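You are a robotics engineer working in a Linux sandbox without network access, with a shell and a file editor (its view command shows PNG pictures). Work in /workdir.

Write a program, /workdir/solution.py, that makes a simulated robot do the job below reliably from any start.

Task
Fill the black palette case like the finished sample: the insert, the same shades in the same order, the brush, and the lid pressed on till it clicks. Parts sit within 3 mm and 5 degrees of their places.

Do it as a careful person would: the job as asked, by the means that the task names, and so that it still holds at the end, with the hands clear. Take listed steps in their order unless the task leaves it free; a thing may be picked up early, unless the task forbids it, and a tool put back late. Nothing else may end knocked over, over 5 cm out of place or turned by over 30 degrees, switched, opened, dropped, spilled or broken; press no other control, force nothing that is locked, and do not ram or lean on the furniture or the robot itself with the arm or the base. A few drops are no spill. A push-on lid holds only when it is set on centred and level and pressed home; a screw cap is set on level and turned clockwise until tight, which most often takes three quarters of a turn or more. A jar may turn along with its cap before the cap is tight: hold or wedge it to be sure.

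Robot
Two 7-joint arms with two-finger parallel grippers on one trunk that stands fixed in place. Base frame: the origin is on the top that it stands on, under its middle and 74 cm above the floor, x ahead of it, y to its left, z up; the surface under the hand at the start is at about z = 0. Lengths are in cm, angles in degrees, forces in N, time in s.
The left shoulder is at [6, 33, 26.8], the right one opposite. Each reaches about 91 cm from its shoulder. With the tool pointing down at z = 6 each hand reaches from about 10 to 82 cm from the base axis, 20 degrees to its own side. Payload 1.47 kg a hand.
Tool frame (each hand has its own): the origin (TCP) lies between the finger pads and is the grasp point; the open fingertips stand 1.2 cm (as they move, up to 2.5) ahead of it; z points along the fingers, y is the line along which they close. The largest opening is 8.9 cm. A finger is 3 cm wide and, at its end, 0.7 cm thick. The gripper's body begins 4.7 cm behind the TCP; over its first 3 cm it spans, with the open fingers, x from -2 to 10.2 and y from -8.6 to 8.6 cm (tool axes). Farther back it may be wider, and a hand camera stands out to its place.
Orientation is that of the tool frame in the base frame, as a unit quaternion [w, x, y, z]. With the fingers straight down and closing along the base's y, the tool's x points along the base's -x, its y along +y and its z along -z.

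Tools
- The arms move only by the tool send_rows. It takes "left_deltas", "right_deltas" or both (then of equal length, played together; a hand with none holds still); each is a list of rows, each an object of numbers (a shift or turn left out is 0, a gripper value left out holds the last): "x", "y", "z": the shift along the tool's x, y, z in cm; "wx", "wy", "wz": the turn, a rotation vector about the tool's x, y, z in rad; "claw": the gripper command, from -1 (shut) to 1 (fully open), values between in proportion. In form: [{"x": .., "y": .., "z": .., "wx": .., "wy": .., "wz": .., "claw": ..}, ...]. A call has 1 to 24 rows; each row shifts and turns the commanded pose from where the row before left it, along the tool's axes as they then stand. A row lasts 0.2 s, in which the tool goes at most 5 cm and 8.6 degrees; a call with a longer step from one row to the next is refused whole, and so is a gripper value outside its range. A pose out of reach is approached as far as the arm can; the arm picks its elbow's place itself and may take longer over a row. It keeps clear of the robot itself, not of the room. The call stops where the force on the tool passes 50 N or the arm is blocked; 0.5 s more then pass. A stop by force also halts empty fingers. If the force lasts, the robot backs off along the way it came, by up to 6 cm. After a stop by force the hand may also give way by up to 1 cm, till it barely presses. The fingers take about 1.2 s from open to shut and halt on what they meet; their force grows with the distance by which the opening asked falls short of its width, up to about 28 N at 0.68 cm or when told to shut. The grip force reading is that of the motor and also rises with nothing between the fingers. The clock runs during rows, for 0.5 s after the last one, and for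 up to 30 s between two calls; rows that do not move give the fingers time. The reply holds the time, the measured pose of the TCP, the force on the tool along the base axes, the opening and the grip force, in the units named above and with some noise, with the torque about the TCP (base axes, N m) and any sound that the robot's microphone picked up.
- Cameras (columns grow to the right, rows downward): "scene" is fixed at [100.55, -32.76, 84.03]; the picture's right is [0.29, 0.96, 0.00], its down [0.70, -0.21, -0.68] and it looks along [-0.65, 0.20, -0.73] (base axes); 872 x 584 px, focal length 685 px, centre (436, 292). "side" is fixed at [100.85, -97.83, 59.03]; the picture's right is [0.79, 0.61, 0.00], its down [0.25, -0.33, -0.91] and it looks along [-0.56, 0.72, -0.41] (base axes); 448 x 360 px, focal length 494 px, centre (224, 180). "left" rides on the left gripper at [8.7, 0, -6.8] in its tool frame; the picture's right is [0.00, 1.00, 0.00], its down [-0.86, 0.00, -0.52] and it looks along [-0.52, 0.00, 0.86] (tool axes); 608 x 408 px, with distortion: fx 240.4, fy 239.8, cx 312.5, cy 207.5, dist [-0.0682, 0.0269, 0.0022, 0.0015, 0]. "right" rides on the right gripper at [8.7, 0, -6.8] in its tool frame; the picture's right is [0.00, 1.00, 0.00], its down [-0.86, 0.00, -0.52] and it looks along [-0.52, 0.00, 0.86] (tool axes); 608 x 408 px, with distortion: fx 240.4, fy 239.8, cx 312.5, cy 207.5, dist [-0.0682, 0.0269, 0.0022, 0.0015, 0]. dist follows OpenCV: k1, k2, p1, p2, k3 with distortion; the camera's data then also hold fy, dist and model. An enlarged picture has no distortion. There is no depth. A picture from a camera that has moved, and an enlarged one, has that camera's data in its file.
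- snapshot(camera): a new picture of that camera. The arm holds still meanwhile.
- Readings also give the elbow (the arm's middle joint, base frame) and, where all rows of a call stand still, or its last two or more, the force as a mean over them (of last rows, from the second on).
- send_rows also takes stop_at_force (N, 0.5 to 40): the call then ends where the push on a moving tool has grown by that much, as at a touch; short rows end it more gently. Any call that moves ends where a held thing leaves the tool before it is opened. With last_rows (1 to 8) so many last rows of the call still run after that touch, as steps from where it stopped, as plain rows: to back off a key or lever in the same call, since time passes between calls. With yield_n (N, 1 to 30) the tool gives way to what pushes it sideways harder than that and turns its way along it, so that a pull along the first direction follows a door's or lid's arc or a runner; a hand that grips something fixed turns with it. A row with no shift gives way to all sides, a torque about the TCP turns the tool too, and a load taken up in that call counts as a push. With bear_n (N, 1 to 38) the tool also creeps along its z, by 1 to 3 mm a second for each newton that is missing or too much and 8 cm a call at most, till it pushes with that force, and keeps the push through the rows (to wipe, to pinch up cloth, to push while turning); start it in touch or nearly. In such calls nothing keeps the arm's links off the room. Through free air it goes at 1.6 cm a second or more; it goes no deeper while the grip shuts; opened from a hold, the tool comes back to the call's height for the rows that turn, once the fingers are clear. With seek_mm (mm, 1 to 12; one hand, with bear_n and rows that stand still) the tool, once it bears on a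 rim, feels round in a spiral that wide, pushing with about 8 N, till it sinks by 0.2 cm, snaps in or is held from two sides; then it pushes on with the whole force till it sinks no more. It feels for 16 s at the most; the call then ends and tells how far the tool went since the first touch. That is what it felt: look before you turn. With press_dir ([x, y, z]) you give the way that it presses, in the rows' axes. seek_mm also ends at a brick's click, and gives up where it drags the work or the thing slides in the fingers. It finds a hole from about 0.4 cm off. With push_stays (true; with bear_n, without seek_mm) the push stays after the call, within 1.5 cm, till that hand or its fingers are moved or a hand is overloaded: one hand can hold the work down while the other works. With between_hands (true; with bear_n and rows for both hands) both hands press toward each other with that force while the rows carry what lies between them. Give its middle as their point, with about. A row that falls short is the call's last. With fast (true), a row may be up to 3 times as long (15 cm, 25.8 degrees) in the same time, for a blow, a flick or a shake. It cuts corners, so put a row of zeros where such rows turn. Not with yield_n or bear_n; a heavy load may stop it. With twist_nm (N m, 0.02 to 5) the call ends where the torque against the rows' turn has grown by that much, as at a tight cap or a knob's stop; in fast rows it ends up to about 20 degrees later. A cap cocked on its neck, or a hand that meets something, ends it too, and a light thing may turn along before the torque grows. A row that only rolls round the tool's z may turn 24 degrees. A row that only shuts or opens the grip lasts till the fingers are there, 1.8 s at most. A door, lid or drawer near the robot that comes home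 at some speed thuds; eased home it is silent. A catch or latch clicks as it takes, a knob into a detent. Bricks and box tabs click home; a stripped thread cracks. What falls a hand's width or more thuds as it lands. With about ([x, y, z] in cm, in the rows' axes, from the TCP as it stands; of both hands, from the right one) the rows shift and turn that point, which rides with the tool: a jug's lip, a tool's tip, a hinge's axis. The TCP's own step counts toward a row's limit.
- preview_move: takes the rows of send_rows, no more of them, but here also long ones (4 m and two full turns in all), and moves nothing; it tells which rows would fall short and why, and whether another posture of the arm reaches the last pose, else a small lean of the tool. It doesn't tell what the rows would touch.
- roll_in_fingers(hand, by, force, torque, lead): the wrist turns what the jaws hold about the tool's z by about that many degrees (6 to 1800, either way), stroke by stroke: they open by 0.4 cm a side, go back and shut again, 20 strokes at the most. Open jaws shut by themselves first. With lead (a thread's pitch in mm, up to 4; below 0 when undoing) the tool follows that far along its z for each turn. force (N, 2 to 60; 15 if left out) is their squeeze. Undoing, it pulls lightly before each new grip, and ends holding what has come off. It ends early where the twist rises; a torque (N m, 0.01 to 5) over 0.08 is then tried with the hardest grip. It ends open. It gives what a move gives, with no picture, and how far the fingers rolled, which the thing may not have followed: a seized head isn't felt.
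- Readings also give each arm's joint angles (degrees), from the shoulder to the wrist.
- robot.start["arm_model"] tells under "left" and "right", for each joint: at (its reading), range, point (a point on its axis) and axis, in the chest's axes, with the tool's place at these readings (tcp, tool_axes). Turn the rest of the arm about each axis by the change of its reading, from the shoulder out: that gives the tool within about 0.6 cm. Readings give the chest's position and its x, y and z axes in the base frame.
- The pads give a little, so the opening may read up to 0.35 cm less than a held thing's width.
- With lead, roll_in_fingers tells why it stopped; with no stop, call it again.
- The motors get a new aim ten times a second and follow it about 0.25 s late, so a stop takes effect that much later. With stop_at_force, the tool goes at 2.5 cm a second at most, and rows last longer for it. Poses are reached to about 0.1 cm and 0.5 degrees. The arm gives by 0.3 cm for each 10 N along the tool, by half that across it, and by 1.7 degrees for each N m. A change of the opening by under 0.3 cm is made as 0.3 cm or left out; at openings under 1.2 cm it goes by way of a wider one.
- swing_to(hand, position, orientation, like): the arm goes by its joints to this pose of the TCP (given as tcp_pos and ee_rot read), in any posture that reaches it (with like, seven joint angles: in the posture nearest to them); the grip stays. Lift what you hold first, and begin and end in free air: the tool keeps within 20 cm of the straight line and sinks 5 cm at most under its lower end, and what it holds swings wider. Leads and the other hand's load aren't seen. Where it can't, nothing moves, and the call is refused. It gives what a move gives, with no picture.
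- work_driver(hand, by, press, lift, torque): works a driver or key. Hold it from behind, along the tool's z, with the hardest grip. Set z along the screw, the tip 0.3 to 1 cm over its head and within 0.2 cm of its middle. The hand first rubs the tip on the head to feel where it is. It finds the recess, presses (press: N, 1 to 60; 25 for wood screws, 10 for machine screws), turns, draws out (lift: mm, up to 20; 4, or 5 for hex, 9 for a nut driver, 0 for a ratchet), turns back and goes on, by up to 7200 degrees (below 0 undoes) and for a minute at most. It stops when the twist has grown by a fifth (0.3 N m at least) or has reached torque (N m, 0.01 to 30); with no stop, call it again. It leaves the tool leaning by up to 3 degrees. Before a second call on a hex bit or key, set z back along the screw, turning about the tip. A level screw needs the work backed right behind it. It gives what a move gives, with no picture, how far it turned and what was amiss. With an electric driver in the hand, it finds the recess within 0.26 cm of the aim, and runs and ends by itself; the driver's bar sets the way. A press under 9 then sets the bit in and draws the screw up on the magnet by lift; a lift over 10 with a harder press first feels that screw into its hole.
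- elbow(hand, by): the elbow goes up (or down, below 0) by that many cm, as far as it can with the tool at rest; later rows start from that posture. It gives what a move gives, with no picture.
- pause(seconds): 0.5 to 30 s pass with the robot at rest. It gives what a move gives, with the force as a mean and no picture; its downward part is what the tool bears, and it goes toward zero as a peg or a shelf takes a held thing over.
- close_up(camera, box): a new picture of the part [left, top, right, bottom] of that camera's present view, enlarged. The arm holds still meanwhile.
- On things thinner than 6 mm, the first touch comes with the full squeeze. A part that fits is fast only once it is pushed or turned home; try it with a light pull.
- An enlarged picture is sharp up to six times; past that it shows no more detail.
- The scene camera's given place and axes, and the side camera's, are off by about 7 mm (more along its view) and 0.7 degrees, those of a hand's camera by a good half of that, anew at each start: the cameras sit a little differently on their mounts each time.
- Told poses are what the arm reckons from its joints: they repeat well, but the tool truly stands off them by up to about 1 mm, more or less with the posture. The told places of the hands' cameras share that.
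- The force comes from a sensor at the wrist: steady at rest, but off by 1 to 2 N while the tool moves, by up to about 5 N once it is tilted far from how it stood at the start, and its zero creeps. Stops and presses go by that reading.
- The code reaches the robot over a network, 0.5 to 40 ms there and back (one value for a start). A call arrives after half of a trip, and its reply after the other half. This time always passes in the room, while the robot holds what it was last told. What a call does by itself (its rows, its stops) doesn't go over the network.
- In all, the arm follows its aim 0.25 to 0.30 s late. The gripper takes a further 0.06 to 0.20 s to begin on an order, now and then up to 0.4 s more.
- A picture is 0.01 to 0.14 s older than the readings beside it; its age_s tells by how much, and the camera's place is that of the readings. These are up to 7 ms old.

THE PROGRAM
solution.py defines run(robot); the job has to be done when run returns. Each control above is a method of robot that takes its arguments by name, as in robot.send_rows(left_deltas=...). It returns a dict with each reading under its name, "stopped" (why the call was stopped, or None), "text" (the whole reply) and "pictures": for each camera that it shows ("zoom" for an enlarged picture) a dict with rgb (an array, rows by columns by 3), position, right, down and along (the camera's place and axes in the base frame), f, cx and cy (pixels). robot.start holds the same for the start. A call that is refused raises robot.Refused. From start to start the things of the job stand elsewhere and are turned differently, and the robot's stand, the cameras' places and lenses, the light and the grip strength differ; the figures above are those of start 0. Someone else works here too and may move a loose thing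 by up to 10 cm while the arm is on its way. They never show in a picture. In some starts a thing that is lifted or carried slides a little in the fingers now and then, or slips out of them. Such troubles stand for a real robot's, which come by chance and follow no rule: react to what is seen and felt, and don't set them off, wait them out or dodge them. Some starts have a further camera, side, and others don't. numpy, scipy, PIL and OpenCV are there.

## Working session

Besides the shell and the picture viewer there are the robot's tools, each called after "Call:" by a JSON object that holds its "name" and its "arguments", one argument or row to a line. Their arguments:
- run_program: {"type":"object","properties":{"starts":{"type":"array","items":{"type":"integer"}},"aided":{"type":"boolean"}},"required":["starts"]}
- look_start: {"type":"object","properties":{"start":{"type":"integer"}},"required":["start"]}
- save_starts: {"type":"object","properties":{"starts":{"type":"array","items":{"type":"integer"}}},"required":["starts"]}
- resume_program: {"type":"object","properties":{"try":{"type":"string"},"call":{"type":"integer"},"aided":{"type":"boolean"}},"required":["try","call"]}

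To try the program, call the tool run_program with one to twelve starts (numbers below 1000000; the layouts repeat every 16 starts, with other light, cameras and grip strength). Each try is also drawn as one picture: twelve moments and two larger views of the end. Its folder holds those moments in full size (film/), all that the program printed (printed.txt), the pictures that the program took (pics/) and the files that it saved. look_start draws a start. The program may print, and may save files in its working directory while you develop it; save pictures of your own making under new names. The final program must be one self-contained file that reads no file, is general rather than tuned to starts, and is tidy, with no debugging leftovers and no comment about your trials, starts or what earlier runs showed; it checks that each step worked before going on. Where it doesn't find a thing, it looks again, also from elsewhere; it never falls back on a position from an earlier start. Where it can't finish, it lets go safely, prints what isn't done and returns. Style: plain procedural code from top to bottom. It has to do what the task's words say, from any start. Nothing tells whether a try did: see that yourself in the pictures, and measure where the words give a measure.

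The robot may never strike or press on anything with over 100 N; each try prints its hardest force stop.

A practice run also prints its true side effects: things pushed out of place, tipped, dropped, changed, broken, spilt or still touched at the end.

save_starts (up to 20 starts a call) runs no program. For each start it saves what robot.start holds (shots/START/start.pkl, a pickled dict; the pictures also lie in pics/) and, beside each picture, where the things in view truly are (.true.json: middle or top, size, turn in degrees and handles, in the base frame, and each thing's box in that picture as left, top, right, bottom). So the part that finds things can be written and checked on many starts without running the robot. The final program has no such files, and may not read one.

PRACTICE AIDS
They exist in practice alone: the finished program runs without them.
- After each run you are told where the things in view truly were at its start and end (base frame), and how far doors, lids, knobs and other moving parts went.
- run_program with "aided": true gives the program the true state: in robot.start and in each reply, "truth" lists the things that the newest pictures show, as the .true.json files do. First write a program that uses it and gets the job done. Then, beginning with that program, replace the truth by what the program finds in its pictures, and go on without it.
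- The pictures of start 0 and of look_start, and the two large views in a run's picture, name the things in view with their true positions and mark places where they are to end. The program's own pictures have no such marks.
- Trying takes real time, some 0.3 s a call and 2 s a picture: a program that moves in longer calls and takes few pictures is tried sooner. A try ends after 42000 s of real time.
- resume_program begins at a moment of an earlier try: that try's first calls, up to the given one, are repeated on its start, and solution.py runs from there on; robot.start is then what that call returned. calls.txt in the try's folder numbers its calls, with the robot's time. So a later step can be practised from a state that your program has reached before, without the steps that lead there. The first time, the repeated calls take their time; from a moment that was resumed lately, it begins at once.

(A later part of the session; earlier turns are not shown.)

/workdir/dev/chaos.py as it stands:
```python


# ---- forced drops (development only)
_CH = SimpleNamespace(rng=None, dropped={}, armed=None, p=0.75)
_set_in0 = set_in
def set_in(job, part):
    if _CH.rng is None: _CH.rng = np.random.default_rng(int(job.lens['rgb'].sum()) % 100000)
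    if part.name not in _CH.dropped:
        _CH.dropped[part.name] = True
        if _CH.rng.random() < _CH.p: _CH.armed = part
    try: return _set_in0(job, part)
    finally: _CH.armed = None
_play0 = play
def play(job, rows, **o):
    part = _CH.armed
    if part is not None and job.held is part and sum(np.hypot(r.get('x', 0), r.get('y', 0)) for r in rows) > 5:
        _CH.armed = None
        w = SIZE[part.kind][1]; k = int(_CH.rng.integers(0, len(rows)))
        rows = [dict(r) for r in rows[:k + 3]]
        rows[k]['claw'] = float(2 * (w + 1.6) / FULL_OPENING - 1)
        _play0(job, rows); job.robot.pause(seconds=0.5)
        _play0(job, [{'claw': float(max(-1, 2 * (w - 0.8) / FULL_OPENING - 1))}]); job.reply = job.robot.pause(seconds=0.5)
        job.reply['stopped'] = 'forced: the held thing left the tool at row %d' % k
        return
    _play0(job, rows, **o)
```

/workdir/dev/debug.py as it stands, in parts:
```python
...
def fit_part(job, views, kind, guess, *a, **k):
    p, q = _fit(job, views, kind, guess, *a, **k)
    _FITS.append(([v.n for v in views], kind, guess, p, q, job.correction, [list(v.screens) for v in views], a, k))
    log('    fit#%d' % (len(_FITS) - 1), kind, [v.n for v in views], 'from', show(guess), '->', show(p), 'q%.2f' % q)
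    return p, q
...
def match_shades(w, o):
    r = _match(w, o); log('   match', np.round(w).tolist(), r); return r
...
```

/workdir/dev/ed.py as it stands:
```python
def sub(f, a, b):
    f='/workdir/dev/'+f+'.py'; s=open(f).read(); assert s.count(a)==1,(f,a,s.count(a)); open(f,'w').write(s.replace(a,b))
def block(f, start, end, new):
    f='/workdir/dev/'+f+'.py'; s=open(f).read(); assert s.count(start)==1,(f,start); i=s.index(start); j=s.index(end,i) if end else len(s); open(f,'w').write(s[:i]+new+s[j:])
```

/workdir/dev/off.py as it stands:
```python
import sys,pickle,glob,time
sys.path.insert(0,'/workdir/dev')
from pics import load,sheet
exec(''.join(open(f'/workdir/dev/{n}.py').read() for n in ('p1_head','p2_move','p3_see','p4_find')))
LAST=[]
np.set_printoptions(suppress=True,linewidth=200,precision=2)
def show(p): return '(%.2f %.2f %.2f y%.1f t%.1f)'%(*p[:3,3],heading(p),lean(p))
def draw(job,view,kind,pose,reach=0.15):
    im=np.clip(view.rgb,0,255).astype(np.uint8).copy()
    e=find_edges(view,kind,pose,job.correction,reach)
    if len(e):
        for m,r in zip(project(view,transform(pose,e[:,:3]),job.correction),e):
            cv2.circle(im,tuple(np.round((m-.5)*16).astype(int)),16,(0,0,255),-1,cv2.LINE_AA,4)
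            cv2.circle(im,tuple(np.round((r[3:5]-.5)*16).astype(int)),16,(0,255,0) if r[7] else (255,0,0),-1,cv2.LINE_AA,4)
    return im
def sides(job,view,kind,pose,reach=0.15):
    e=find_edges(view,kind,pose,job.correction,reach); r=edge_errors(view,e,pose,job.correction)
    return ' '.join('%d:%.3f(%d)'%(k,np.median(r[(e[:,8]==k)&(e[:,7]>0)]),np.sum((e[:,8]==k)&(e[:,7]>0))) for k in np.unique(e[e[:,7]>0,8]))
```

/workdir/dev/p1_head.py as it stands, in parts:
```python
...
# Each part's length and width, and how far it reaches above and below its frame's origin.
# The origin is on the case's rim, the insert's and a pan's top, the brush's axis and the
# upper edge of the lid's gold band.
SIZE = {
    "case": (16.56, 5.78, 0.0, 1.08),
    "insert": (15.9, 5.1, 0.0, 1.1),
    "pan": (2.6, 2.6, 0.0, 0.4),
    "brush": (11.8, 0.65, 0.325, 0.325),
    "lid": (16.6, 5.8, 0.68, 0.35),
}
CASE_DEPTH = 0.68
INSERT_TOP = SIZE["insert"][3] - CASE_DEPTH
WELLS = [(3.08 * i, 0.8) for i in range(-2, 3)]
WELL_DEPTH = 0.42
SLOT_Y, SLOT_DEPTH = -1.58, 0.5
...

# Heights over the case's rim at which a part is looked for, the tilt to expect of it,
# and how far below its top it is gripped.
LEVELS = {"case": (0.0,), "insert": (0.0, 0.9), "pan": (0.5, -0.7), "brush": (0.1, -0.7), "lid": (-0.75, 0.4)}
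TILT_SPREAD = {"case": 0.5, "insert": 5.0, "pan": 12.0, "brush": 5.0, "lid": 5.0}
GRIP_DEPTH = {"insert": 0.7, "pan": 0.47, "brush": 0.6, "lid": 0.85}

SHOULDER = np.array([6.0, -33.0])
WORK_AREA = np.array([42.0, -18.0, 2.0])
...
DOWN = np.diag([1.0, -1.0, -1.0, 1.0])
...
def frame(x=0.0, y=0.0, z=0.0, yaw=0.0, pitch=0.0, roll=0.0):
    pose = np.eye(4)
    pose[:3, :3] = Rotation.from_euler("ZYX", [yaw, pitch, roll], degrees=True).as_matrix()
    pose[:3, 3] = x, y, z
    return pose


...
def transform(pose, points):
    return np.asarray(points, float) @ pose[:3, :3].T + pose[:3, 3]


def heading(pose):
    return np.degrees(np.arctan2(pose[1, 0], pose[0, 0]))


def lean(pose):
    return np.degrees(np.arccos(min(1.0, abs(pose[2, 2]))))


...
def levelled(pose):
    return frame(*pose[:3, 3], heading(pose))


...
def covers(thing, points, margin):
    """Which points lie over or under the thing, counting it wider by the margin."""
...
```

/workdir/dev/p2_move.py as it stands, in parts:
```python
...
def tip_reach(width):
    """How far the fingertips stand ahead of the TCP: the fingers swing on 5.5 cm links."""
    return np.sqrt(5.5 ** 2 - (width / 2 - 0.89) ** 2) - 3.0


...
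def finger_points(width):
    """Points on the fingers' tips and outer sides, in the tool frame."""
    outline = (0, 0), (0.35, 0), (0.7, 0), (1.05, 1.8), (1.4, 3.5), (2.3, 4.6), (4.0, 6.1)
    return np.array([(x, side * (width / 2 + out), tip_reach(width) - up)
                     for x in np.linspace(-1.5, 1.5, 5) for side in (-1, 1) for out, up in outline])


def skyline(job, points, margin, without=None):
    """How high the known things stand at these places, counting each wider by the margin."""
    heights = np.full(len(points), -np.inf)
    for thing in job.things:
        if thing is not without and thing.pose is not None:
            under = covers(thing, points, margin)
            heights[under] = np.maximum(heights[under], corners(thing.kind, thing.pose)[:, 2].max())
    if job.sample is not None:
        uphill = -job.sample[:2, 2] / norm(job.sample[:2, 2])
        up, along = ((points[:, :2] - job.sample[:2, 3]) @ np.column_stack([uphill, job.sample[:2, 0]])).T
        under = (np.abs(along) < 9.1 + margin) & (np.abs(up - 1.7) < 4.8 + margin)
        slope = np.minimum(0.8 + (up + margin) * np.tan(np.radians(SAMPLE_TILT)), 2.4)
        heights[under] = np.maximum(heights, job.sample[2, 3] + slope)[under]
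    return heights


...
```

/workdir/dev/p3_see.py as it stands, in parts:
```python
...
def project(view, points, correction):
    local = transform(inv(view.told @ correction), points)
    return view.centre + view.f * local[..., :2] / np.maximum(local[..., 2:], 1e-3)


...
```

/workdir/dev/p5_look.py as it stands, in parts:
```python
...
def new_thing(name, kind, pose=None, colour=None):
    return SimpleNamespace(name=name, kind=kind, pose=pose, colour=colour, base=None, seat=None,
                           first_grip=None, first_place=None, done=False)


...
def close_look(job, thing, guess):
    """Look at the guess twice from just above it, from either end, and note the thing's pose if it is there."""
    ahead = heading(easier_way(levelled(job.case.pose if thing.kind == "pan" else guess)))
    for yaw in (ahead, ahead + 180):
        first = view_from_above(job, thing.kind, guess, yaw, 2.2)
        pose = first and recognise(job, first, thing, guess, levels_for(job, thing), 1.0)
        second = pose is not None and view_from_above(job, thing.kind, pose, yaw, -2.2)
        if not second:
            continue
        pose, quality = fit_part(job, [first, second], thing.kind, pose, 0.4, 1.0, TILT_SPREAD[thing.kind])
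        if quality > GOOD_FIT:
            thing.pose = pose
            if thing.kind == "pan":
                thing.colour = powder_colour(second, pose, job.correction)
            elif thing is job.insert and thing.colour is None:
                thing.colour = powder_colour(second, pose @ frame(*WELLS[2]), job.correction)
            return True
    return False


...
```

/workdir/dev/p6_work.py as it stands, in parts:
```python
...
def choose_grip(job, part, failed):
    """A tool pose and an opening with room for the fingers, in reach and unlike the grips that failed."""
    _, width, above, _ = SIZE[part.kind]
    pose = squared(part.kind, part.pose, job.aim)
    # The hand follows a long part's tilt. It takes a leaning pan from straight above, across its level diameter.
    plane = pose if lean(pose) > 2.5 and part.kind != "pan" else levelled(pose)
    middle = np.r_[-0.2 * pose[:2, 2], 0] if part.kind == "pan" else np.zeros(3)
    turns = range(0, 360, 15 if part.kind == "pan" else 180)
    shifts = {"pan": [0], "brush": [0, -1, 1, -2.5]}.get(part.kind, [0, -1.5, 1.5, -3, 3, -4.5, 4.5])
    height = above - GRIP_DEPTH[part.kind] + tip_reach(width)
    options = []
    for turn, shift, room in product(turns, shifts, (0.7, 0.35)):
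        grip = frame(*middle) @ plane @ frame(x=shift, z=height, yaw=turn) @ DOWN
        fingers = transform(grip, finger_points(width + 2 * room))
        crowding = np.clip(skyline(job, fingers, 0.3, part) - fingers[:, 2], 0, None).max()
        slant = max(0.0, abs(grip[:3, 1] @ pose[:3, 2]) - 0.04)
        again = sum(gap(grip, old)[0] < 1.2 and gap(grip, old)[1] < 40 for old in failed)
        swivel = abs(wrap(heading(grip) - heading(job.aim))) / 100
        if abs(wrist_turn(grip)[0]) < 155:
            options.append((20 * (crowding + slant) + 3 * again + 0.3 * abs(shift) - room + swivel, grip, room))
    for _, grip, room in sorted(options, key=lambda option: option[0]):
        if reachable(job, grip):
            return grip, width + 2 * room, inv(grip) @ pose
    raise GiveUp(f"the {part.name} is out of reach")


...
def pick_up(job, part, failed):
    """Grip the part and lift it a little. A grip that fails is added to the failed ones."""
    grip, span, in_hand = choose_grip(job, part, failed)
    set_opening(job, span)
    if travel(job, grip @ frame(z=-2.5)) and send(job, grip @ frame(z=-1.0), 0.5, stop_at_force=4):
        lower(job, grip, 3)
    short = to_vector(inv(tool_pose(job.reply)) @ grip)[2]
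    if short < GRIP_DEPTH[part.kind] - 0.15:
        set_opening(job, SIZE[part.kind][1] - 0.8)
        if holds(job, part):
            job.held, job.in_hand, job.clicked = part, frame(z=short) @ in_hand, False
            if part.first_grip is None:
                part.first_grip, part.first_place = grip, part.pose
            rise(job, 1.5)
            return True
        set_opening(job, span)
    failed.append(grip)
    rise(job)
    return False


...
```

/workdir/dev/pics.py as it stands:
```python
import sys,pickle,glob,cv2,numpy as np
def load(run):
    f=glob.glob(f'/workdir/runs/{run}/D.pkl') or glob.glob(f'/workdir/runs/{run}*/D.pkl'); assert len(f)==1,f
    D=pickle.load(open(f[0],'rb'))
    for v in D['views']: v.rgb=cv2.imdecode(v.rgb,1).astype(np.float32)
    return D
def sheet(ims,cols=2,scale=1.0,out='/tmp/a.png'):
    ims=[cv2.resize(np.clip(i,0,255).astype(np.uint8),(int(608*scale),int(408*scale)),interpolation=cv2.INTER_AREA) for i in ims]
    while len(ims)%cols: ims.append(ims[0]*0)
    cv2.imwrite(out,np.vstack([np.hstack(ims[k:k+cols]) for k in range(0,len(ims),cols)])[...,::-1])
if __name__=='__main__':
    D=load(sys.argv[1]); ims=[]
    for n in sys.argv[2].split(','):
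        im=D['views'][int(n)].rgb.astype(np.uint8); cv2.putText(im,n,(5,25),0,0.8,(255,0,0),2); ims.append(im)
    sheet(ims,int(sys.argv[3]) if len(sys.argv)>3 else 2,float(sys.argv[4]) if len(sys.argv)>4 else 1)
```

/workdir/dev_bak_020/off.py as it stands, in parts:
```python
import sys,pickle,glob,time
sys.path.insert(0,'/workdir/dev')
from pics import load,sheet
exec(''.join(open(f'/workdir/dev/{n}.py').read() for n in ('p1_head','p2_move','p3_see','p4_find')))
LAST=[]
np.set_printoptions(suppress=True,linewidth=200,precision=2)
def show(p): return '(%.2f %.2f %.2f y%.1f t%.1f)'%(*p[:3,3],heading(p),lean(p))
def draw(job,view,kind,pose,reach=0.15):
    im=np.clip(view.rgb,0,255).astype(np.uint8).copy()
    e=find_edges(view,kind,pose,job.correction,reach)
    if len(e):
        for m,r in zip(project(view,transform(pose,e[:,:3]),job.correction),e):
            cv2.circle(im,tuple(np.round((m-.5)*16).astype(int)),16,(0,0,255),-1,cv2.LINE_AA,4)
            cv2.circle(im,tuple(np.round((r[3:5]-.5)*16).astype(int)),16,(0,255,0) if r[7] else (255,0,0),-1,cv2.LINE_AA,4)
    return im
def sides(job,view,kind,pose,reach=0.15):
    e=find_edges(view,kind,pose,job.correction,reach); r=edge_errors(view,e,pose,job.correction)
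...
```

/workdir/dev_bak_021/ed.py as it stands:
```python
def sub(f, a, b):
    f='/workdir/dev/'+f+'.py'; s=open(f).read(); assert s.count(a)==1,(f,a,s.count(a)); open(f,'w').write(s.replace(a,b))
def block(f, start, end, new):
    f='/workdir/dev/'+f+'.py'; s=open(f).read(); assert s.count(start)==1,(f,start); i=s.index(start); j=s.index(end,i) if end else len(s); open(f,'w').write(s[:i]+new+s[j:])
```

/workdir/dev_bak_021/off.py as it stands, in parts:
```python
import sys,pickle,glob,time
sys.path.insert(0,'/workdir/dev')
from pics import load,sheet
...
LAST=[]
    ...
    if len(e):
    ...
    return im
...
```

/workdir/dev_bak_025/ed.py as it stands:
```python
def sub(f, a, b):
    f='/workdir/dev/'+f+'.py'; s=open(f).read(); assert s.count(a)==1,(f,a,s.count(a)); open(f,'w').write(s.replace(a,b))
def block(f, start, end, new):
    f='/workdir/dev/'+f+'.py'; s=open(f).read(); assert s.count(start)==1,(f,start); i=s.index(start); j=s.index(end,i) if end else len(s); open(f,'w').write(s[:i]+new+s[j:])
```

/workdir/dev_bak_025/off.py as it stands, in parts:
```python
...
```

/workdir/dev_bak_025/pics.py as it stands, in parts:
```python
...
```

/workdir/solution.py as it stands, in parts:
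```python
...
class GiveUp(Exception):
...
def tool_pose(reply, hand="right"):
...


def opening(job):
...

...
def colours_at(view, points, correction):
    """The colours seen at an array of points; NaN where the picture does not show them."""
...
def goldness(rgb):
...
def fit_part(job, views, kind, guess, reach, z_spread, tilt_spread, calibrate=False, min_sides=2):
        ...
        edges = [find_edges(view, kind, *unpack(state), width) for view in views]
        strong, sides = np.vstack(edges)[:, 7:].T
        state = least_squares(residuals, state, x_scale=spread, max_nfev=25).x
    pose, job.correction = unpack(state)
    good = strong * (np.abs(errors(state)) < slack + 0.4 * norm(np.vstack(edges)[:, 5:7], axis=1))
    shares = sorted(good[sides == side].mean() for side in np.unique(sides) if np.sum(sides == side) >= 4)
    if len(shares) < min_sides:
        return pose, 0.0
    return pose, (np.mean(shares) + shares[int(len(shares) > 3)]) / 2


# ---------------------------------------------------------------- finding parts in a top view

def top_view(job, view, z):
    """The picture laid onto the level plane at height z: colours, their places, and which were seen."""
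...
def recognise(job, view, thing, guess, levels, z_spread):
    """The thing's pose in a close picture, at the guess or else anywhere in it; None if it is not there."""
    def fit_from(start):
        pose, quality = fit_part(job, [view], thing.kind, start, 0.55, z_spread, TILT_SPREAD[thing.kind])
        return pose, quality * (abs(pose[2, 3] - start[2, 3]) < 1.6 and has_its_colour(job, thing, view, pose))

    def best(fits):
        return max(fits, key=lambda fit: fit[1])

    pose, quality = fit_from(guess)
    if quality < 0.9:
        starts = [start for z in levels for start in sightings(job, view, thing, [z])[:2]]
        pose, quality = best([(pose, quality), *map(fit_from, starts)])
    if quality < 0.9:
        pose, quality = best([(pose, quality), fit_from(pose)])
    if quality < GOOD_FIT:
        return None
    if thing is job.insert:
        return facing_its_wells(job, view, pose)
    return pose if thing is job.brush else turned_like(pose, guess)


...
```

View /tmp/a.png

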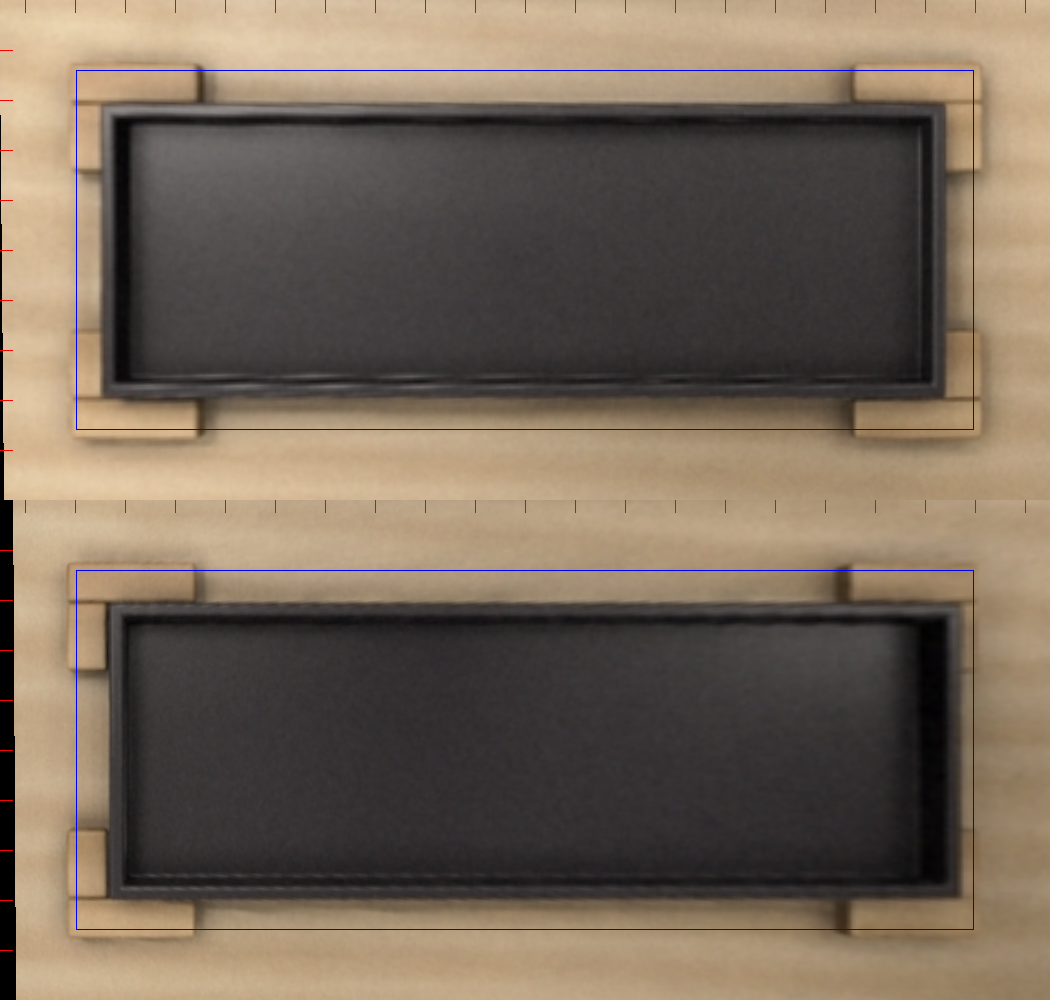

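```bash
cd /workdir && cat > /tmp/j.py <<'E'
exec(open('/workdir/dev/off.py').read())
D=load('030_start57')
ims=[]
for n in (57,59):
    f=[f for f in D['fits'] if f[0]==[n]][0]
    v=D['views'][n]; corr=f[5]
    im=cv2.convertScaleAbs(v.rgb,alpha=2.2)
    for s in (-1,1):
        for x in (-1.5,-1,0,1,1.5):
            for up in (0,):
                p=project(v,transform(v.tool,[(x,s*v.opening/2,tip_reach(v.opening)-up)]),corr)[0]
                cv2.circle(im,tuple(p.astype(int)),3,(255,0,0),-1)
    ims.append(im)
sheet(ims,2,1.0)
E
python3 /tmp/j.py
```

```text
(no output)
```

View /tmp/a.png

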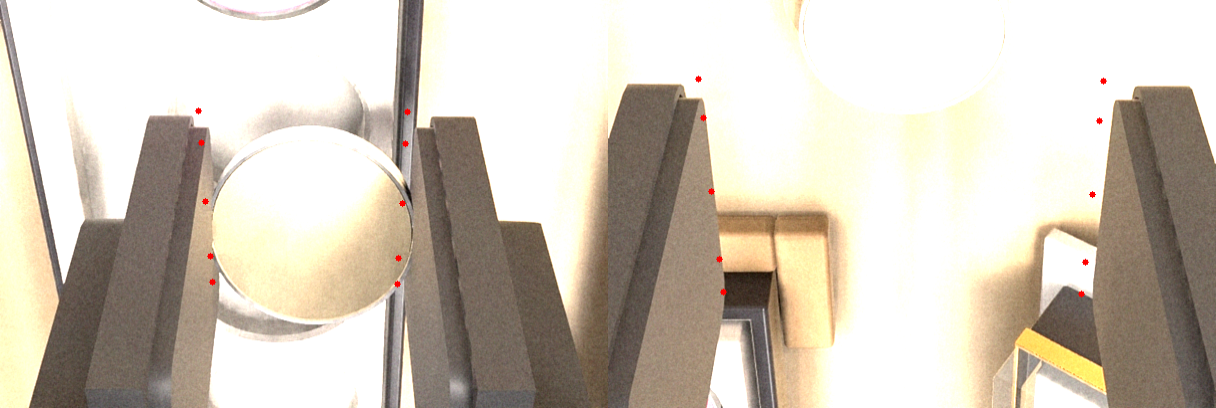

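```bash
cd /workdir && cp -r dev dev_bak_030 && cat > /tmp/e.py <<'E'
exec(open('/workdir/dev/ed.py').read())
sub('p1_head','''# The origin is on the case's rim, the insert's and a pan's top, the brush's axis and the
# upper edge of the lid's gold band.''','''# The origin is on the case's rim, the top of the insert, of a pan and of a pan's post,
# the brush's axis and the upper edge of the lid's gold band.''')
sub('p1_head','''    "brush": (11.8''','''    "post": (1.8, 1.8, 0.0, 1.2),
    "brush": (11.8''')
sub('p1_head','''CASE_DEPTH = 0.68
''','''CASE_DEPTH = 0.68
# The blocks round the case's corners: where they begin, how thick they are and how far below its rim they end.
BLOCK_START, BLOCK_THICKNESS, BLOCK_DROP = np.array([6.5, 1.6]), 0.8, 0.45
''')
sub('p1_head','''    if thing.kind == "pan":
        return norm(local, axis=-1) < SIZE["pan"][0] / 2 + margin''','''    if thing.kind in ("pan", "post"):
        return norm(local, axis=-1) < SIZE[thing.kind][0] / 2 + margin''')
sub('p2_move','''for x in np.linspace(-1.5, 1.5, 5) for side''','''for x in np.linspace(-1.5, 1.5, 11) for side''')
sub('p2_move','''    if job.sample is not None:
        uphill''','''    if job.case.pose is not None:
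        at_corners = np.all(np.abs(transform(inv(job.case.pose), points)[:, :2]) > BLOCK_START - margin, axis=1)
        under = at_corners & covers(job.case, points, BLOCK_THICKNESS + margin)
        heights[under] = np.maximum(heights[under], job.rim - BLOCK_DROP)
    if job.sample is not None:
        uphill''')
sub('p6_work','''    shifts = {"pan": [0], "brush": [0, -1, 1, -2.5]}.get(part.kind, [0, -1.5, 1.5, -3, 3, -4.5, 4.5])
''','''    shifts = {"pan": np.linspace(-1, 1, 5), "brush": np.linspace(-2, 2, 5)}.get(part.kind, np.linspace(-4.5, 4.5, 7))
''')
sub('p6_work','''plane @ frame(x=shift, z=height, yaw=turn) @ DOWN''','''plane @ frame(yaw=turn) @ frame(x=shift, z=height) @ DOWN''')
sub('p6_work','''        crowding = np.clip(skyline(job, fingers, 0.3, part) - fingers[:, 2], 0, None).max()
''','''        overlap = np.clip(skyline(job, fingers, 0.3, part) - fingers[:, 2], 0, None)
        crowding = overlap.max() + overlap.sum() / 30
''')
sub('p6_work','''                part.first_grip, part.first_place = grip, part.pose
''','''                part.first_grip, part.first_place = grip, part.pose
                if part.kind == "pan":
                    job.things.append(new_thing("post", "post", frame(z=-SIZE["pan"][3]) @ levelled(part.pose)))
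''')
E
python3 /tmp/e.py && cat dev/build.sh && cat > /tmp/t.py <<'E'
import time
exec(''.join(open(f'/workdir/dev/{n}.py').read() for n in ('p1_head','p2_move','p3_see','p4_find','p5_look','p6_work')))
def show(p): return '(%.2f %.2f %.2f y%.1f t%.1f)'%(*p[:3,3],heading(p),lean(p))
reachable=lambda job,g: True
def mk(case):
    job=SimpleNamespace(aim=frame(45,-25,8,-45)@DOWN,rim=2.0,sample=None,held=None)
    job.case=new_thing('case','case',frame(*case,2.0,135)); job.insert=new_thing('insert','insert',frame(*case,2.42,135))
    job.things=[job.case,job.insert]; return job
# leaning on a block at the case's end
job=mk((41.19,-19.39))
loc=frame(-8.28-1.3,-0.9,-0.44,0,-15)
for name,pose in (('lean',job.case.pose@loc),('flat at end',job.case.pose@frame(-8.28-1.35,0,-0.68)),('flat at side',job.case.pose@frame(2,2.89+1.35,-0.68)),('post',frame(53,-28,2.5))):
    p=new_thing('p','pan',pose); job.things=[job.case,job.insert,p]
    if name=='post': job.things.append(new_thing('post','post',frame(53,-28,2.1)))
    failed=[]
    for k in range(3):
        t=time.time(); g,span,ih=choose_grip(job,p,failed); failed.append(g)
        f=transform(g,finger_points(span))
        print(name,show(inv(job.case.pose)@g),span,show(ih),'overlap0 %.2f'%np.clip(skyline(job,f,0,p)-f[:,2],0,None).max(),'%.2fs'%(time.time()-t))
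p=new_thing('p','pan',frame(55.3,-28,1.32)); job.things=[job.case,job.insert,p,new_thing('post','post',frame(53,-28,2.1))]
g,span,ih=choose_grip(job,p,[]); print(show(g),span,show(ih))
for kind,pose in (('brush',frame(30,6,2.1,135)),('lid',frame(13,-6,1.27,43)),('insert',frame(22,5,2,-42))):
    p=new_thing(kind,kind,pose); job.things=[job.case,p]
    g,span,ih=choose_grip(job,p,[]); print(kind,show(g),span,show(ih))
E
python3 /tmp/t.py
```

```text
#!/bin/sh
cd /workdir; cat dev/p1_head.py dev/p2_move.py dev/p3_see.py dev/p4_find.py dev/p5_look.py dev/p6_work.py "$@" > solution.py; python3 -m py_compile solution.py && rm -rf __pycache__
lean (-10.53 -0.90 1.57 y-180.0 t0.0) 4.0 (-0.95 -0.00 2.01 y-0.0 t15.0) overlap0 0.36 0.17s
lean (-10.53 -0.90 1.57 y-0.0 t0.0) 4.0 (0.95 0.00 2.01 y180.0 t15.0) overlap0 0.36 0.22s
lean (-10.53 -0.90 1.57 y-180.0 t0.0) 4.0 (-0.95 -0.00 2.01 y-0.0 t15.0) overlap0 0.36 0.26s
flat at end (-10.63 0.00 1.33 y-180.0 t0.0) 4.0 (-1.00 0.00 2.01 y-0.0 t0.0) overlap0 0.00 0.17s
flat at end (-10.63 0.00 1.33 y-0.0 t0.0) 4.0 (1.00 0.00 2.01 y180.0 t0.0) overlap0 0.00 0.22s
flat at end (-10.63 0.00 1.33 y-180.0 t0.0) 4.0 (-1.00 0.00 2.01 y-0.0 t0.0) overlap0 0.00 0.26s
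flat at side (2.00 4.74 1.33 y-90.0 t0.0) 4.0 (0.50 0.00 2.01 y90.0 t0.0) overlap0 0.00 0.16s
flat at side (2.00 4.74 1.33 y-90.0 t0.0) 4.0 (0.50 0.00 2.01 y90.0 t0.0) overlap0 0.00 0.22s
flat at side (2.00 4.74 1.33 y-90.0 t0.0) 4.0 (0.50 0.00 2.01 y90.0 t0.0) overlap0 0.00 0.27s
post (-14.44 -2.26 2.51 y-180.0 t0.0) 4.0 (-0.00 0.00 2.01 y-0.0 t0.0) overlap0 0.00 0.19s
post (-14.44 -2.26 2.51 y-135.0 t0.0) 4.0 (0.00 0.00 2.01 y45.0 t0.0) overlap0 0.00 0.25s
post (-14.44 -2.26 2.51 y135.0 t0.0) 4.0 (0.00 0.00 2.01 y-45.0 t0.0) overlap0 0.00 0.29s
(55.30 -28.00 3.33 y-15.0 t0.0) 4.0 (0.00 -0.00 2.01 y30.0 t0.0)
brush (30.00 6.00 4.30 y-45.0 t0.0) 2.05 (-0.00 0.00 2.20 y180.0 t0.0)
lid (13.00 -6.00 3.22 y43.0 t0.0) 7.199999999999999 (-0.00 0.00 1.95 y-0.0 t0.0)
insert (22.00 5.00 3.54 y-42.0 t0.0) 6.5 (-0.00 -0.00 1.54 y-0.0 t0.0)
```

```bash
cd /workdir && cat > /tmp/e.py <<'E'
exec(open('/workdir/dev/ed.py').read())
sub('p6_work','''    shifts = {"pan": np.linspace(-1, 1, 5), "brush": np.linspace(-2, 2, 5)}.get(part.kind, np.linspace(-4.5, 4.5, 7))
''','''    shifts = GRIP_RANGE[part.kind] * np.linspace(-1, 1, 7)
''')
sub('p1_head','''# Heights over the case's rim at which a part is looked for, the tilt to expect of it,
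# and how far below its top it is gripped.''','''# Heights over the case's rim at which a part is looked for, the tilt to expect of it,
# how far below its top it is gripped, and how far from its middle that may be.''')
sub('p1_head','''"brush": 0.6, "lid": 0.85}
''','''"brush": 0.6, "lid": 0.85}
GRIP_RANGE = {"insert": 4.5, "pan": 1.1, "brush": 2.4, "lid": 4.5}
''')
E
python3 /tmp/e.py && python3 /tmp/t.py | head -4; awk 'length>120{print FILENAME": "FNR": "length": "$0}' dev/p[1-6]_*.py
```

```text
lean (-10.63 -0.90 1.57 y-180.0 t0.0) 4.0 (-1.05 0.00 2.01 y-0.0 t15.0) overlap0 0.00 0.31s
lean (-10.63 -0.90 1.57 y-0.0 t0.0) 4.0 (1.05 0.00 2.01 y180.0 t15.0) overlap0 0.00 0.41s
lean (-10.63 -0.90 1.57 y-180.0 t0.0) 4.0 (-1.05 0.00 2.01 y-0.0 t15.0) overlap0 0.00 0.47s
flat at end (-10.73 -0.00 1.33 y-180.0 t0.0) 4.0 (-1.10 0.00 2.01 y-0.0 t0.0) overlap0 0.00 0.31s
dev/p3_see.py: 161: 123:         offset = across[peak] + pitch * np.clip(0.5 * (after - before) / np.maximum(2 * top - before - after, 1e-6), -1, 1)
dev/p5_look.py: 182: 129:         pose, quality = max((fit_part(job, [view], "insert", guess, 0.5, 0.5, 2.0) for guess in guesses), key=lambda fit: fit[1])
dev/p5_look.py: 202: 121:             ahead, behind = np.nan_to_num(goldness(colours_at(view, transform(pose, ends), job.correction))).mean(axis=1)
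dev/p5_look.py: 237: 129:             order, misfit = min((match_shades(look, [pan.colour for pan in pans]) for look in looks), key=lambda match: match[1])
dev/p6_work.py: 51: 121:     poses = [tool_pose(job.reply) @ frame(y=side * (opening(job) - width) / 2, z=lift) @ job.in_hand for side in (-1, 1)]
dev/p6_work.py: 137: 121:     pose, quality = fit_part(job, [view], base.kind, base.pose, 0.3, 0.05 if base is job.case else 0.2, 0.3, min_sides=1)
```

```bash
cd /workdir && cat > /tmp/e.py <<'E'
exec(open('/workdir/dev/ed.py').read())
sub('p3_see','''        offset = across[peak] + pitch * np.clip(0.5 * (after - before) / np.maximum(2 * top - before - after, 1e-6), -1, 1)
''','''        summit = 0.5 * (after - before) / np.maximum(2 * top - before - after, 1e-6)
        offset = across[peak] + pitch * np.clip(summit, -1, 1)
''')
sub('p3_see','''    return pose, (np.mean(shares) + shares[int(len(shares) > 3)]) / 2
''','''    return pose, (np.mean(shares) + shares[int(len(shares) > 3)]) / 2


def best_of(fits):
    return max(fits, key=lambda fit: fit[1])
''')
sub('p5_look','''    def best(fits):
        return max(fits, key=lambda fit: fit[1])

''','')
sub('p5_look','''best([(pose, quality), *map''','''best_of([(pose, quality), *map''')
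sub('p5_look','''best([(pose, quality), fit_from''','''best_of([(pose, quality), fit_from''')
sub('p5_look','''max((fit_part(job, [view], "insert", guess, 0.5, 0.5, 2.0) for guess in guesses), key=lambda fit: fit[1])''','''best_of(fit_part(job, [view], "insert", guess, 0.5, 0.5, 2.0) for guess in guesses)''')
sub('p5_look','''            ahead, behind = np.nan_to_num(goldness(colours_at(view, transform(pose, ends), job.correction))).mean(axis=1)
''','''            colours = colours_at(view, transform(pose, ends), job.correction)
            ahead, behind = np.nan_to_num(goldness(colours)).mean(axis=1)
''')
sub('p5_look','''            order, misfit = min((match_shades(look, [pan.colour for pan in pans]) for look in looks), key=lambda match: match[1])
''','''            matches = [match_shades(look, [pan.colour for pan in pans]) for look in looks]
            order, misfit = min(matches, key=lambda match: match[1])
''')
sub('p6_work','''    poses = [tool_pose(job.reply) @ frame(y=side * (opening(job) - width) / 2, z=lift) @ job.in_hand for side in (-1, 1)]
''','''    room = (opening(job) - width) / 2
    poses = [tool_pose(job.reply) @ frame(y=y, z=lift) @ job.in_hand for y in (-room, room)]
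''')
sub('p6_work','''    pose, quality = fit_part(job, [view], base.kind, base.pose, 0.3, 0.05 if base is job.case else 0.2, 0.3, min_sides=1)
''','''    z_spread = 0.05 if base is job.case else 0.2
    pose, quality = fit_part(job, [view], base.kind, base.pose, 0.3, z_spread, 0.3, min_sides=1)
''')
E
python3 /tmp/e.py && cat dev/audit.py && dev/build.sh dev/debug.py dev/chaos.py && python3 -m pyflakes solution.py 2>&1 | head; grep -n 'best(' solution.py
```

```text
import sys,re,glob,numpy as np
for pat in sys.argv[1:]:
  for d in sorted(glob.glob('/workdir/runs/'+pat)):
    L=open(d+'/log.txt').read().splitlines(); ev=[]; offs=[]; lowq=[]; stack=[]; last=None; Fmax=0; rel=[]; fits=[]
    for i,l in enumerate(L):
        if l.startswith('> '): stack.append(l[2:].strip())
        if l.startswith('< '):
            top=stack.pop()
            if re.match(r'< (measure_load|check_base|pick_up|set_in|push_insert|click|brush_lies|touch_down).* False',l) or re.match(r'< (clings.*True|nudge)',l): ev.append(re.sub(r'\(.*\)','',l[2:]))
            if l.startswith('< locate'):
                if len(fits)>4: ev.append('%s: %d fits'%(top,len(fits)))
                if fits and fits[-1]<0.8: lowq.append('%s %.2f'%(top[7:],fits[-1]))
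            if re.match('< (check_base|measure_load)',l) and fits and max(fits)<0.8: lowq.append('%s %.2f'%(top,max(fits)))
            m=re.match(r'< locate shade.*off seat \((\S+) (\S+) (\S+) \S+ t(\S+)\)',l)
            if m: x,y,z,t=map(float,m.groups()); offs.append((np.hypot(x,y),abs(z),t))
        if l.startswith('> ') : fits=[]
        if 'fit#' in l: fits.append(float(l.rsplit('q',1)[1]))
        if 'left the tool' in l: ev.append('SLIP in '+stack[-1])
        if 'unreachable' in l: ev.append('unreach '+stack[-1])
        if ' send ' in l:
            F=np.array(eval(re.search(r'F (\[.*?\])',l).group(1))); last=(l,F)
            if stack and not stack[-1].startswith(('touch_down','push','click')) and np.linalg.norm(F)>4 and not stack[-1].startswith('set_in insert'): ev.append('F%.0f in %s'%(np.linalg.norm(F),stack[-1]))
        if l.startswith('> let_go') and len(stack)>1 and stack[-2].startswith('set_in'):
            rel.append('%.1f'%last[1][2])
    print(d.split('/')[-1],'| pans max xy %.2f z %.2f t %.1f'%tuple(np.max(offs,axis=0)) if offs else '', '| relF',' '.join(rel),'|',', '.join(lowq),'|','; '.join(ev))
python3.13: No module named pyflakes
```

Call:
{"name": "run_program", "arguments": {
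  "starts": [49,57,50,51,53,54]
}}

```text
start 49: the program ran to its end; ended at 1497 s after 1359 calls; force stops 0; side effects: none; picture: runs/031_start49/film.png
truly, at the start (base frame, cm): palette insert middle [28.5, -2.6, 1.5], turned 135.0 degrees; pink eyeshadow middle [56.1, -40.8, 2.3], turned 135.0 degrees; cream eyeshadow middle [48.0, -32.6, 2.3], turned 135.0 degrees; purple eyeshadow middle [66.0, -30.9, 2.3], turned 135.0 degrees; orange eyeshadow middle [57.9, -22.7, 2.3], turned 135.0 degrees; brown eyeshadow middle [57.0, -31.8, 2.3], turned 135.0 degrees; eye brush middle [34.2, 3.1, 2.1], turned 135.0 degrees; palette lid middle [23.8, -17.5, 1.4], turned 46.0 degrees; finished sample middle [33.7, -27.1, 3.9], turned 135.0 degrees; palette case middle [41.2, -19.6, 1.5], turned 135.0 degrees; palette kit board middle [41.9, -18.9, 1.1], turned 135.0 degrees; green eyeshadow middle [52.9, -27.7, 2.3], turned 135.0 degrees; blue eyeshadow middle [52.1, -36.7, 2.3], turned 135.0 degrees
truly, at the end (base frame, cm): palette insert middle [41.2, -19.4, 1.9], turned 135.0 degrees; pink eyeshadow middle [45.1, -24.4, 2.2], turned 148.0 degrees; cream eyeshadow middle [42.8, -22.2, 2.2], turned 134.0 degrees; purple eyeshadow middle [40.7, -20.0, 2.2], turned 135.0 degrees; orange eyeshadow middle [38.5, -17.9, 2.2], turned 135.0 degrees; brown eyeshadow middle [36.3, -15.6, 2.2], turned 135.0 degrees; eye brush middle [34.2, 3.2, 2.1], turned -45.0 degrees; palette lid middle [23.9, -17.3, 1.4], turned 46.0 degrees; finished sample middle [33.7, -27.1, 3.9], turned 135.0 degrees; palette case middle [41.2, -19.5, 1.5], turned 135.0 degrees; palette kit board middle [42.0, -18.8, 1.1], turned 135.0 degrees; green eyeshadow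 middle [53.0, -27.6, 2.3], turned 135.0 degrees; blue eyeshadow middle [52.1, -36.7, 2.3], turned 135.0 degrees
Stopped: the brush will not go into its place. Not done: brush, lid.

start 57: the program ran to its end; ended at 1008 s after 994 calls; force stops 0; side effects: none; picture: runs/031_start57/film.png
truly, at the start (base frame, cm): palette insert middle [40.1, -0.6, 1.5], turned -145.0 degrees; pink eyeshadow middle [52.6, -37.2, 2.3], turned 135.0 degrees; cream eyeshadow middle [44.4, -29.1, 2.3], turned 135.0 degrees; purple eyeshadow middle [62.4, -27.3, 2.3], turned 135.0 degrees; orange eyeshadow middle [54.3, -19.2, 2.3], turned 135.0 degrees; brown eyeshadow middle [53.5, -28.3, 2.3], turned 135.0 degrees; eye brush middle [30.6, 6.6, 2.1], turned 135.0 degrees; palette lid middle [17.6, -11.9, 1.4], turned 40.0 degrees; palette case middle [37.7, -16.0, 1.5], turned 135.0 degrees; palette kit board middle [38.4, -15.3, 1.1], turned 135.0 degrees; green eyeshadow middle [49.4, -24.2, 2.3], turned 135.0 degrees; finished sample middle [30.1, -23.6, 3.9], turned 135.0 degrees
truly, at the end (base frame, cm): palette insert middle [37.7, -15.9, 1.8], turned 135.0 degrees; pink eyeshadow middle [41.5, -20.9, 2.2], turned 107.0 degrees; cream eyeshadow middle [39.4, -18.7, 2.2], turned 142.0 degrees; purple eyeshadow middle [37.2, -16.5, 2.2], turned 165.0 degrees; orange eyeshadow middle [35.0, -14.3, 2.2], turned -144.0 degrees; brown eyeshadow middle [32.8, -12.2, 2.2], turned -22.0 degrees; eye brush middle [39.0, -15.0, 2.3], turned 135.0 degrees; palette lid middle [37.7, -15.9, 2.5], turned -45.0 degrees; palette case middle [37.7, -15.9, 1.5], turned 135.0 degrees; finished sample middle [30.2, -23.5, 3.9], turned 135.0 degrees;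 palette kit board middle [38.4, -15.2, 1.1], turned 135.0 degrees; green eyeshadow middle [47.5, -25.4, 1.1], turned 135.0 degrees; blue eyeshadow middle [48.6, -33.1, 2.3], turned 135.0 degrees
Done: the case is filled like the sample and its lid has clicked shut.

start 50: the program ran to its end; ended at 378 s after 331 calls; force stops 0; side effects: none; picture: runs/031_start50/film.png
truly, at the start (base frame, cm): palette insert middle [25.0, 0.9, 1.5], turned 135.0 degrees; pink eyeshadow middle [52.6, -37.2, 2.3], turned 135.0 degrees; cream eyeshadow middle [44.4, -29.1, 2.3], turned 135.0 degrees; purple eyeshadow middle [62.4, -27.3, 2.3], turned 135.0 degrees; orange eyeshadow middle [54.3, -19.2, 2.3], turned 135.0 degrees; brown eyeshadow middle [53.5, -28.3, 2.3], turned 135.0 degrees; eye brush middle [30.6, 6.6, 2.1], turned 135.0 degrees; palette lid middle [15.7, -6.5, 1.4], turned -42.0 degrees; blue eyeshadow middle [48.5, -33.2, 2.3], turned 135.0 degrees; finished sample middle [30.1, -23.6, 3.9], turned 135.0 degrees; green eyeshadow middle [49.4, -24.2, 2.3], turned 135.0 degrees; palette case middle [37.7, -16.0, 1.5], turned 135.0 degrees; palette kit board middle [38.4, -15.3, 1.1], turned 135.0 degrees
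truly, at the end (base frame, cm): palette insert middle [37.7, -16.0, 1.9], turned 135.0 degrees; pink eyeshadow middle [52.3, -32.8, 1.1], turned 56.0 degrees; cream eyeshadow middle [44.4, -29.1, 2.3], turned 135.0 degrees; purple eyeshadow middle [62.5, -27.3, 2.3], turned 135.0 degrees; orange eyeshadow middle [54.3, -19.2, 2.3], turned 135.0 degrees; brown eyeshadow middle [53.5, -28.3, 2.3], turned 135.0 degrees; eye brush middle [30.6, 6.6, 2.1], turned 135.0 degrees; palette lid middle [15.7, -6.5, 1.4], turned -42.0 degrees; green eyeshadow middle [49.4, -24.2, 2.3], turned 135.0 degrees; blue eyeshadow middle [48.5, -33.2, 2.3], turned 136.0 degrees; palette case middle [37.7, -16.1, 1.5], turned 135.0 degrees; palette kit board middle [38.4, -15.3, 1.1], turned 135.0 degrees; finished sample middle [30.1, -23.6, 3.9], turned 135.0 degrees
Stopped: the shade 1 is nowhere to be seen. Not done: shade 1, shade 2, shade 3, shade 4, shade 5, brush, lid.

start 51: the program ran to its end; ended at 1085 s after 1033 calls; force stops 0; side effects: none; picture: runs/031_start51/film.png
truly, at the start (base frame, cm): palette insert middle [25.0, 0.9, 1.5], turned 135.0 degrees; pink eyeshadow middle [52.6, -37.2, 2.3], turned 135.0 degrees; cream eyeshadow middle [44.4, -29.1, 2.3], turned 135.0 degrees; purple eyeshadow middle [62.4, -27.3, 2.3], turned 135.0 degrees; orange eyeshadow middle [54.3, -19.2, 2.3], turned 135.0 degrees; brown eyeshadow middle [53.5, -28.3, 2.3], turned 135.0 degrees; eye brush middle [30.6, 6.6, 2.1], turned 135.0 degrees; palette lid middle [15.6, -9.6, 1.4], turned 65.0 degrees; blue eyeshadow middle [48.5, -33.2, 2.3], turned 135.0 degrees; palette case middle [37.7, -16.0, 1.5], turned 135.0 degrees; palette kit board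 middle [38.4, -15.3, 1.1], turned 135.0 degrees; green eyeshadow middle [49.4, -24.2, 2.3], turned 135.0 degrees; finished sample middle [30.1, -23.6, 3.9], turned 135.0 degrees
truly, at the end (base frame, cm): palette insert middle [37.8, -16.0, 1.9], turned 135.0 degrees; pink eyeshadow middle [41.6, -20.9, 2.2], turned 108.0 degrees; cream eyeshadow middle [39.4, -18.7, 2.2], turned -157.0 degrees; purple eyeshadow middle [37.2, -16.5, 2.2], turned 90.0 degrees; orange eyeshadow middle [35.0, -14.4, 2.2], turned 136.0 degrees; brown eyeshadow middle [32.8, -12.2, 2.2], turned -35.0 degrees; eye brush middle [38.9, -14.7, 2.3], turned 135.0 degrees; palette lid middle [37.7, -16.0, 2.5], turned -45.0 degrees; palette case middle [37.7, -16.0, 1.5], turned 135.0 degrees; finished sample middle [30.2, -23.6, 3.9], turned 135.0 degrees; palette kit board middle [38.4, -15.3, 1.1], turned 135.0 degrees; green eyeshadow middle [49.4, -24.1, 2.3], turned 135.0 degrees; blue eyeshadow middle [48.3, -33.1, 2.3], turned 136.0 degrees
Done: the case is filled like the sample and its lid has clicked shut.

start 53: the program ran to its end; ended at 885 s after 833 calls; force stops 0; side effects: none; picture: runs/031_start53/film.png
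truly, at the start (base frame, cm): palette insert middle [20.9, 4.3, 1.5], turned -75.0 degrees; pink eyeshadow middle [52.6, -37.2, 2.3], turned 135.0 degrees; cream eyeshadow middle [44.4, -29.1, 2.3], turned 135.0 degrees; purple eyeshadow middle [62.4, -27.3, 2.3], turned 135.0 degrees; orange eyeshadow middle [54.3, -19.2, 2.3], turned 135.0 degrees; brown eyeshadow middle [53.5, -28.3, 2.3], turned 135.0 degrees; eye brush middle [30.6, 6.6, 2.1], turned 135.0 degrees; palette lid middle [10.4, -8.6, 1.4], turned -127.0 degrees; blue eyeshadow middle [48.5, -33.2, 2.3], turned 135.0 degrees; green eyeshadow middle [49.4, -24.2, 2.3], turned 135.0 degrees; finished sample middle [30.1, -23.6, 3.9], turned 135.0 degrees; palette case middle [37.7, -16.0, 1.5], turned 135.0 degrees; palette kit board middle [38.4, -15.3, 1.1], turned 135.0 degrees
truly, at the end (base frame, cm): palette insert middle [37.7, -16.1, 1.8], turned 135.0 degrees; pink eyeshadow middle [41.6, -21.0, 2.2], turned 140.0 degrees; cream eyeshadow middle [39.4, -18.9, 2.2], turned 133.0 degrees; purple eyeshadow middle [37.2, -16.7, 2.2], turned 134.0 degrees; orange eyeshadow middle [35.0, -14.5, 2.2], turned -146.0 degrees; brown eyeshadow middle [50.8, -27.4, 1.1], turned 13.0 degrees; eye brush middle [30.6, 6.6, 2.1], turned 135.0 degrees; palette lid middle [10.4, -8.5, 1.4], turned -127.0 degrees; green eyeshadow middle [49.4, -24.2, 2.3], turned 135.0 degrees; blue eyeshadow middle [48.5, -33.2, 2.3], turned 135.0 degrees; palette case middle [37.7, -16.1, 1.5], turned 135.0 degrees; palette kit board middle [38.4, -15.3, 1.1], turned 135.0 degrees; finished sample middle [30.1, -23.6, 3.9], turned 135.0 degrees
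Stopped: the shade 5 is nowhere to be seen. Not done: shade 5, brush, lid.

start 54: the program ran to its end; ended at 714 s after 693 calls; force stops 0; side effects: none; picture: runs/031_start54/film.png
truly, at the start (base frame, cm): palette insert middle [23.5, 1.3, 1.5], turned 131.0 degrees; pink eyeshadow middle [52.6, -37.2, 2.3], turned 135.0 degrees; cream eyeshadow middle [44.4, -29.1, 2.3], turned 135.0 degrees; purple eyeshadow middle [62.4, -27.3, 2.3], turned 135.0 degrees; orange eyeshadow middle [54.3, -19.2, 2.3], turned 135.0 degrees; brown eyeshadow middle [53.5, -28.3, 2.3], turned 135.0 degrees; eye brush middle [30.6, 6.6, 2.1], turned 135.0 degrees; palette lid middle [9.6, -10.1, 1.4], turned 57.0 degrees; finished sample middle [30.1, -23.6, 3.9], turned 135.0 degrees; blue eyeshadow middle [48.5, -33.2, 2.3], turned 135.0 degrees; green eyeshadow middle [49.4, -24.2, 2.3], turned 135.0 degrees; palette case middle [37.7, -16.0, 1.5], turned 135.0 degrees; palette kit board middle [38.4, -15.3, 1.1], turned 135.0 degrees
truly, at the end (base frame, cm): palette insert middle [37.7, -15.9, 1.8], turned 135.0 degrees; pink eyeshadow middle [41.6, -20.8, 2.2], turned 135.0 degrees; cream eyeshadow middle [39.3, -18.6, 2.2], turned 138.0 degrees; purple eyeshadow middle [37.1, -16.4, 2.2], turned 163.0 degrees; orange eyeshadow middle [42.5, -15.9, 1.9], turned 135.0 degrees; brown eyeshadow middle [53.5, -28.3, 2.3], turned 135.0 degrees; eye brush middle [30.6, 6.6, 2.1], turned 135.0 degrees; palette lid middle [9.6, -10.1, 1.4], turned 57.0 degrees; green eyeshadow middle [49.2, -24.2, 2.3], turned 135.0 degrees; blue eyeshadow middle [48.5, -33.2, 2.3], turned 135.0 degrees; palette case middle [37.7, -15.9, 1.5], turned 135.0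 degrees; palette kit board middle [38.4, -15.3, 1.1], turned 135.0 degrees; finished sample middle [30.1, -23.6, 3.9], turned 135.0 degrees
Stopped: the shade 4 is nowhere to be seen. Not done: shade 4, shade 5, brush, lid.
```

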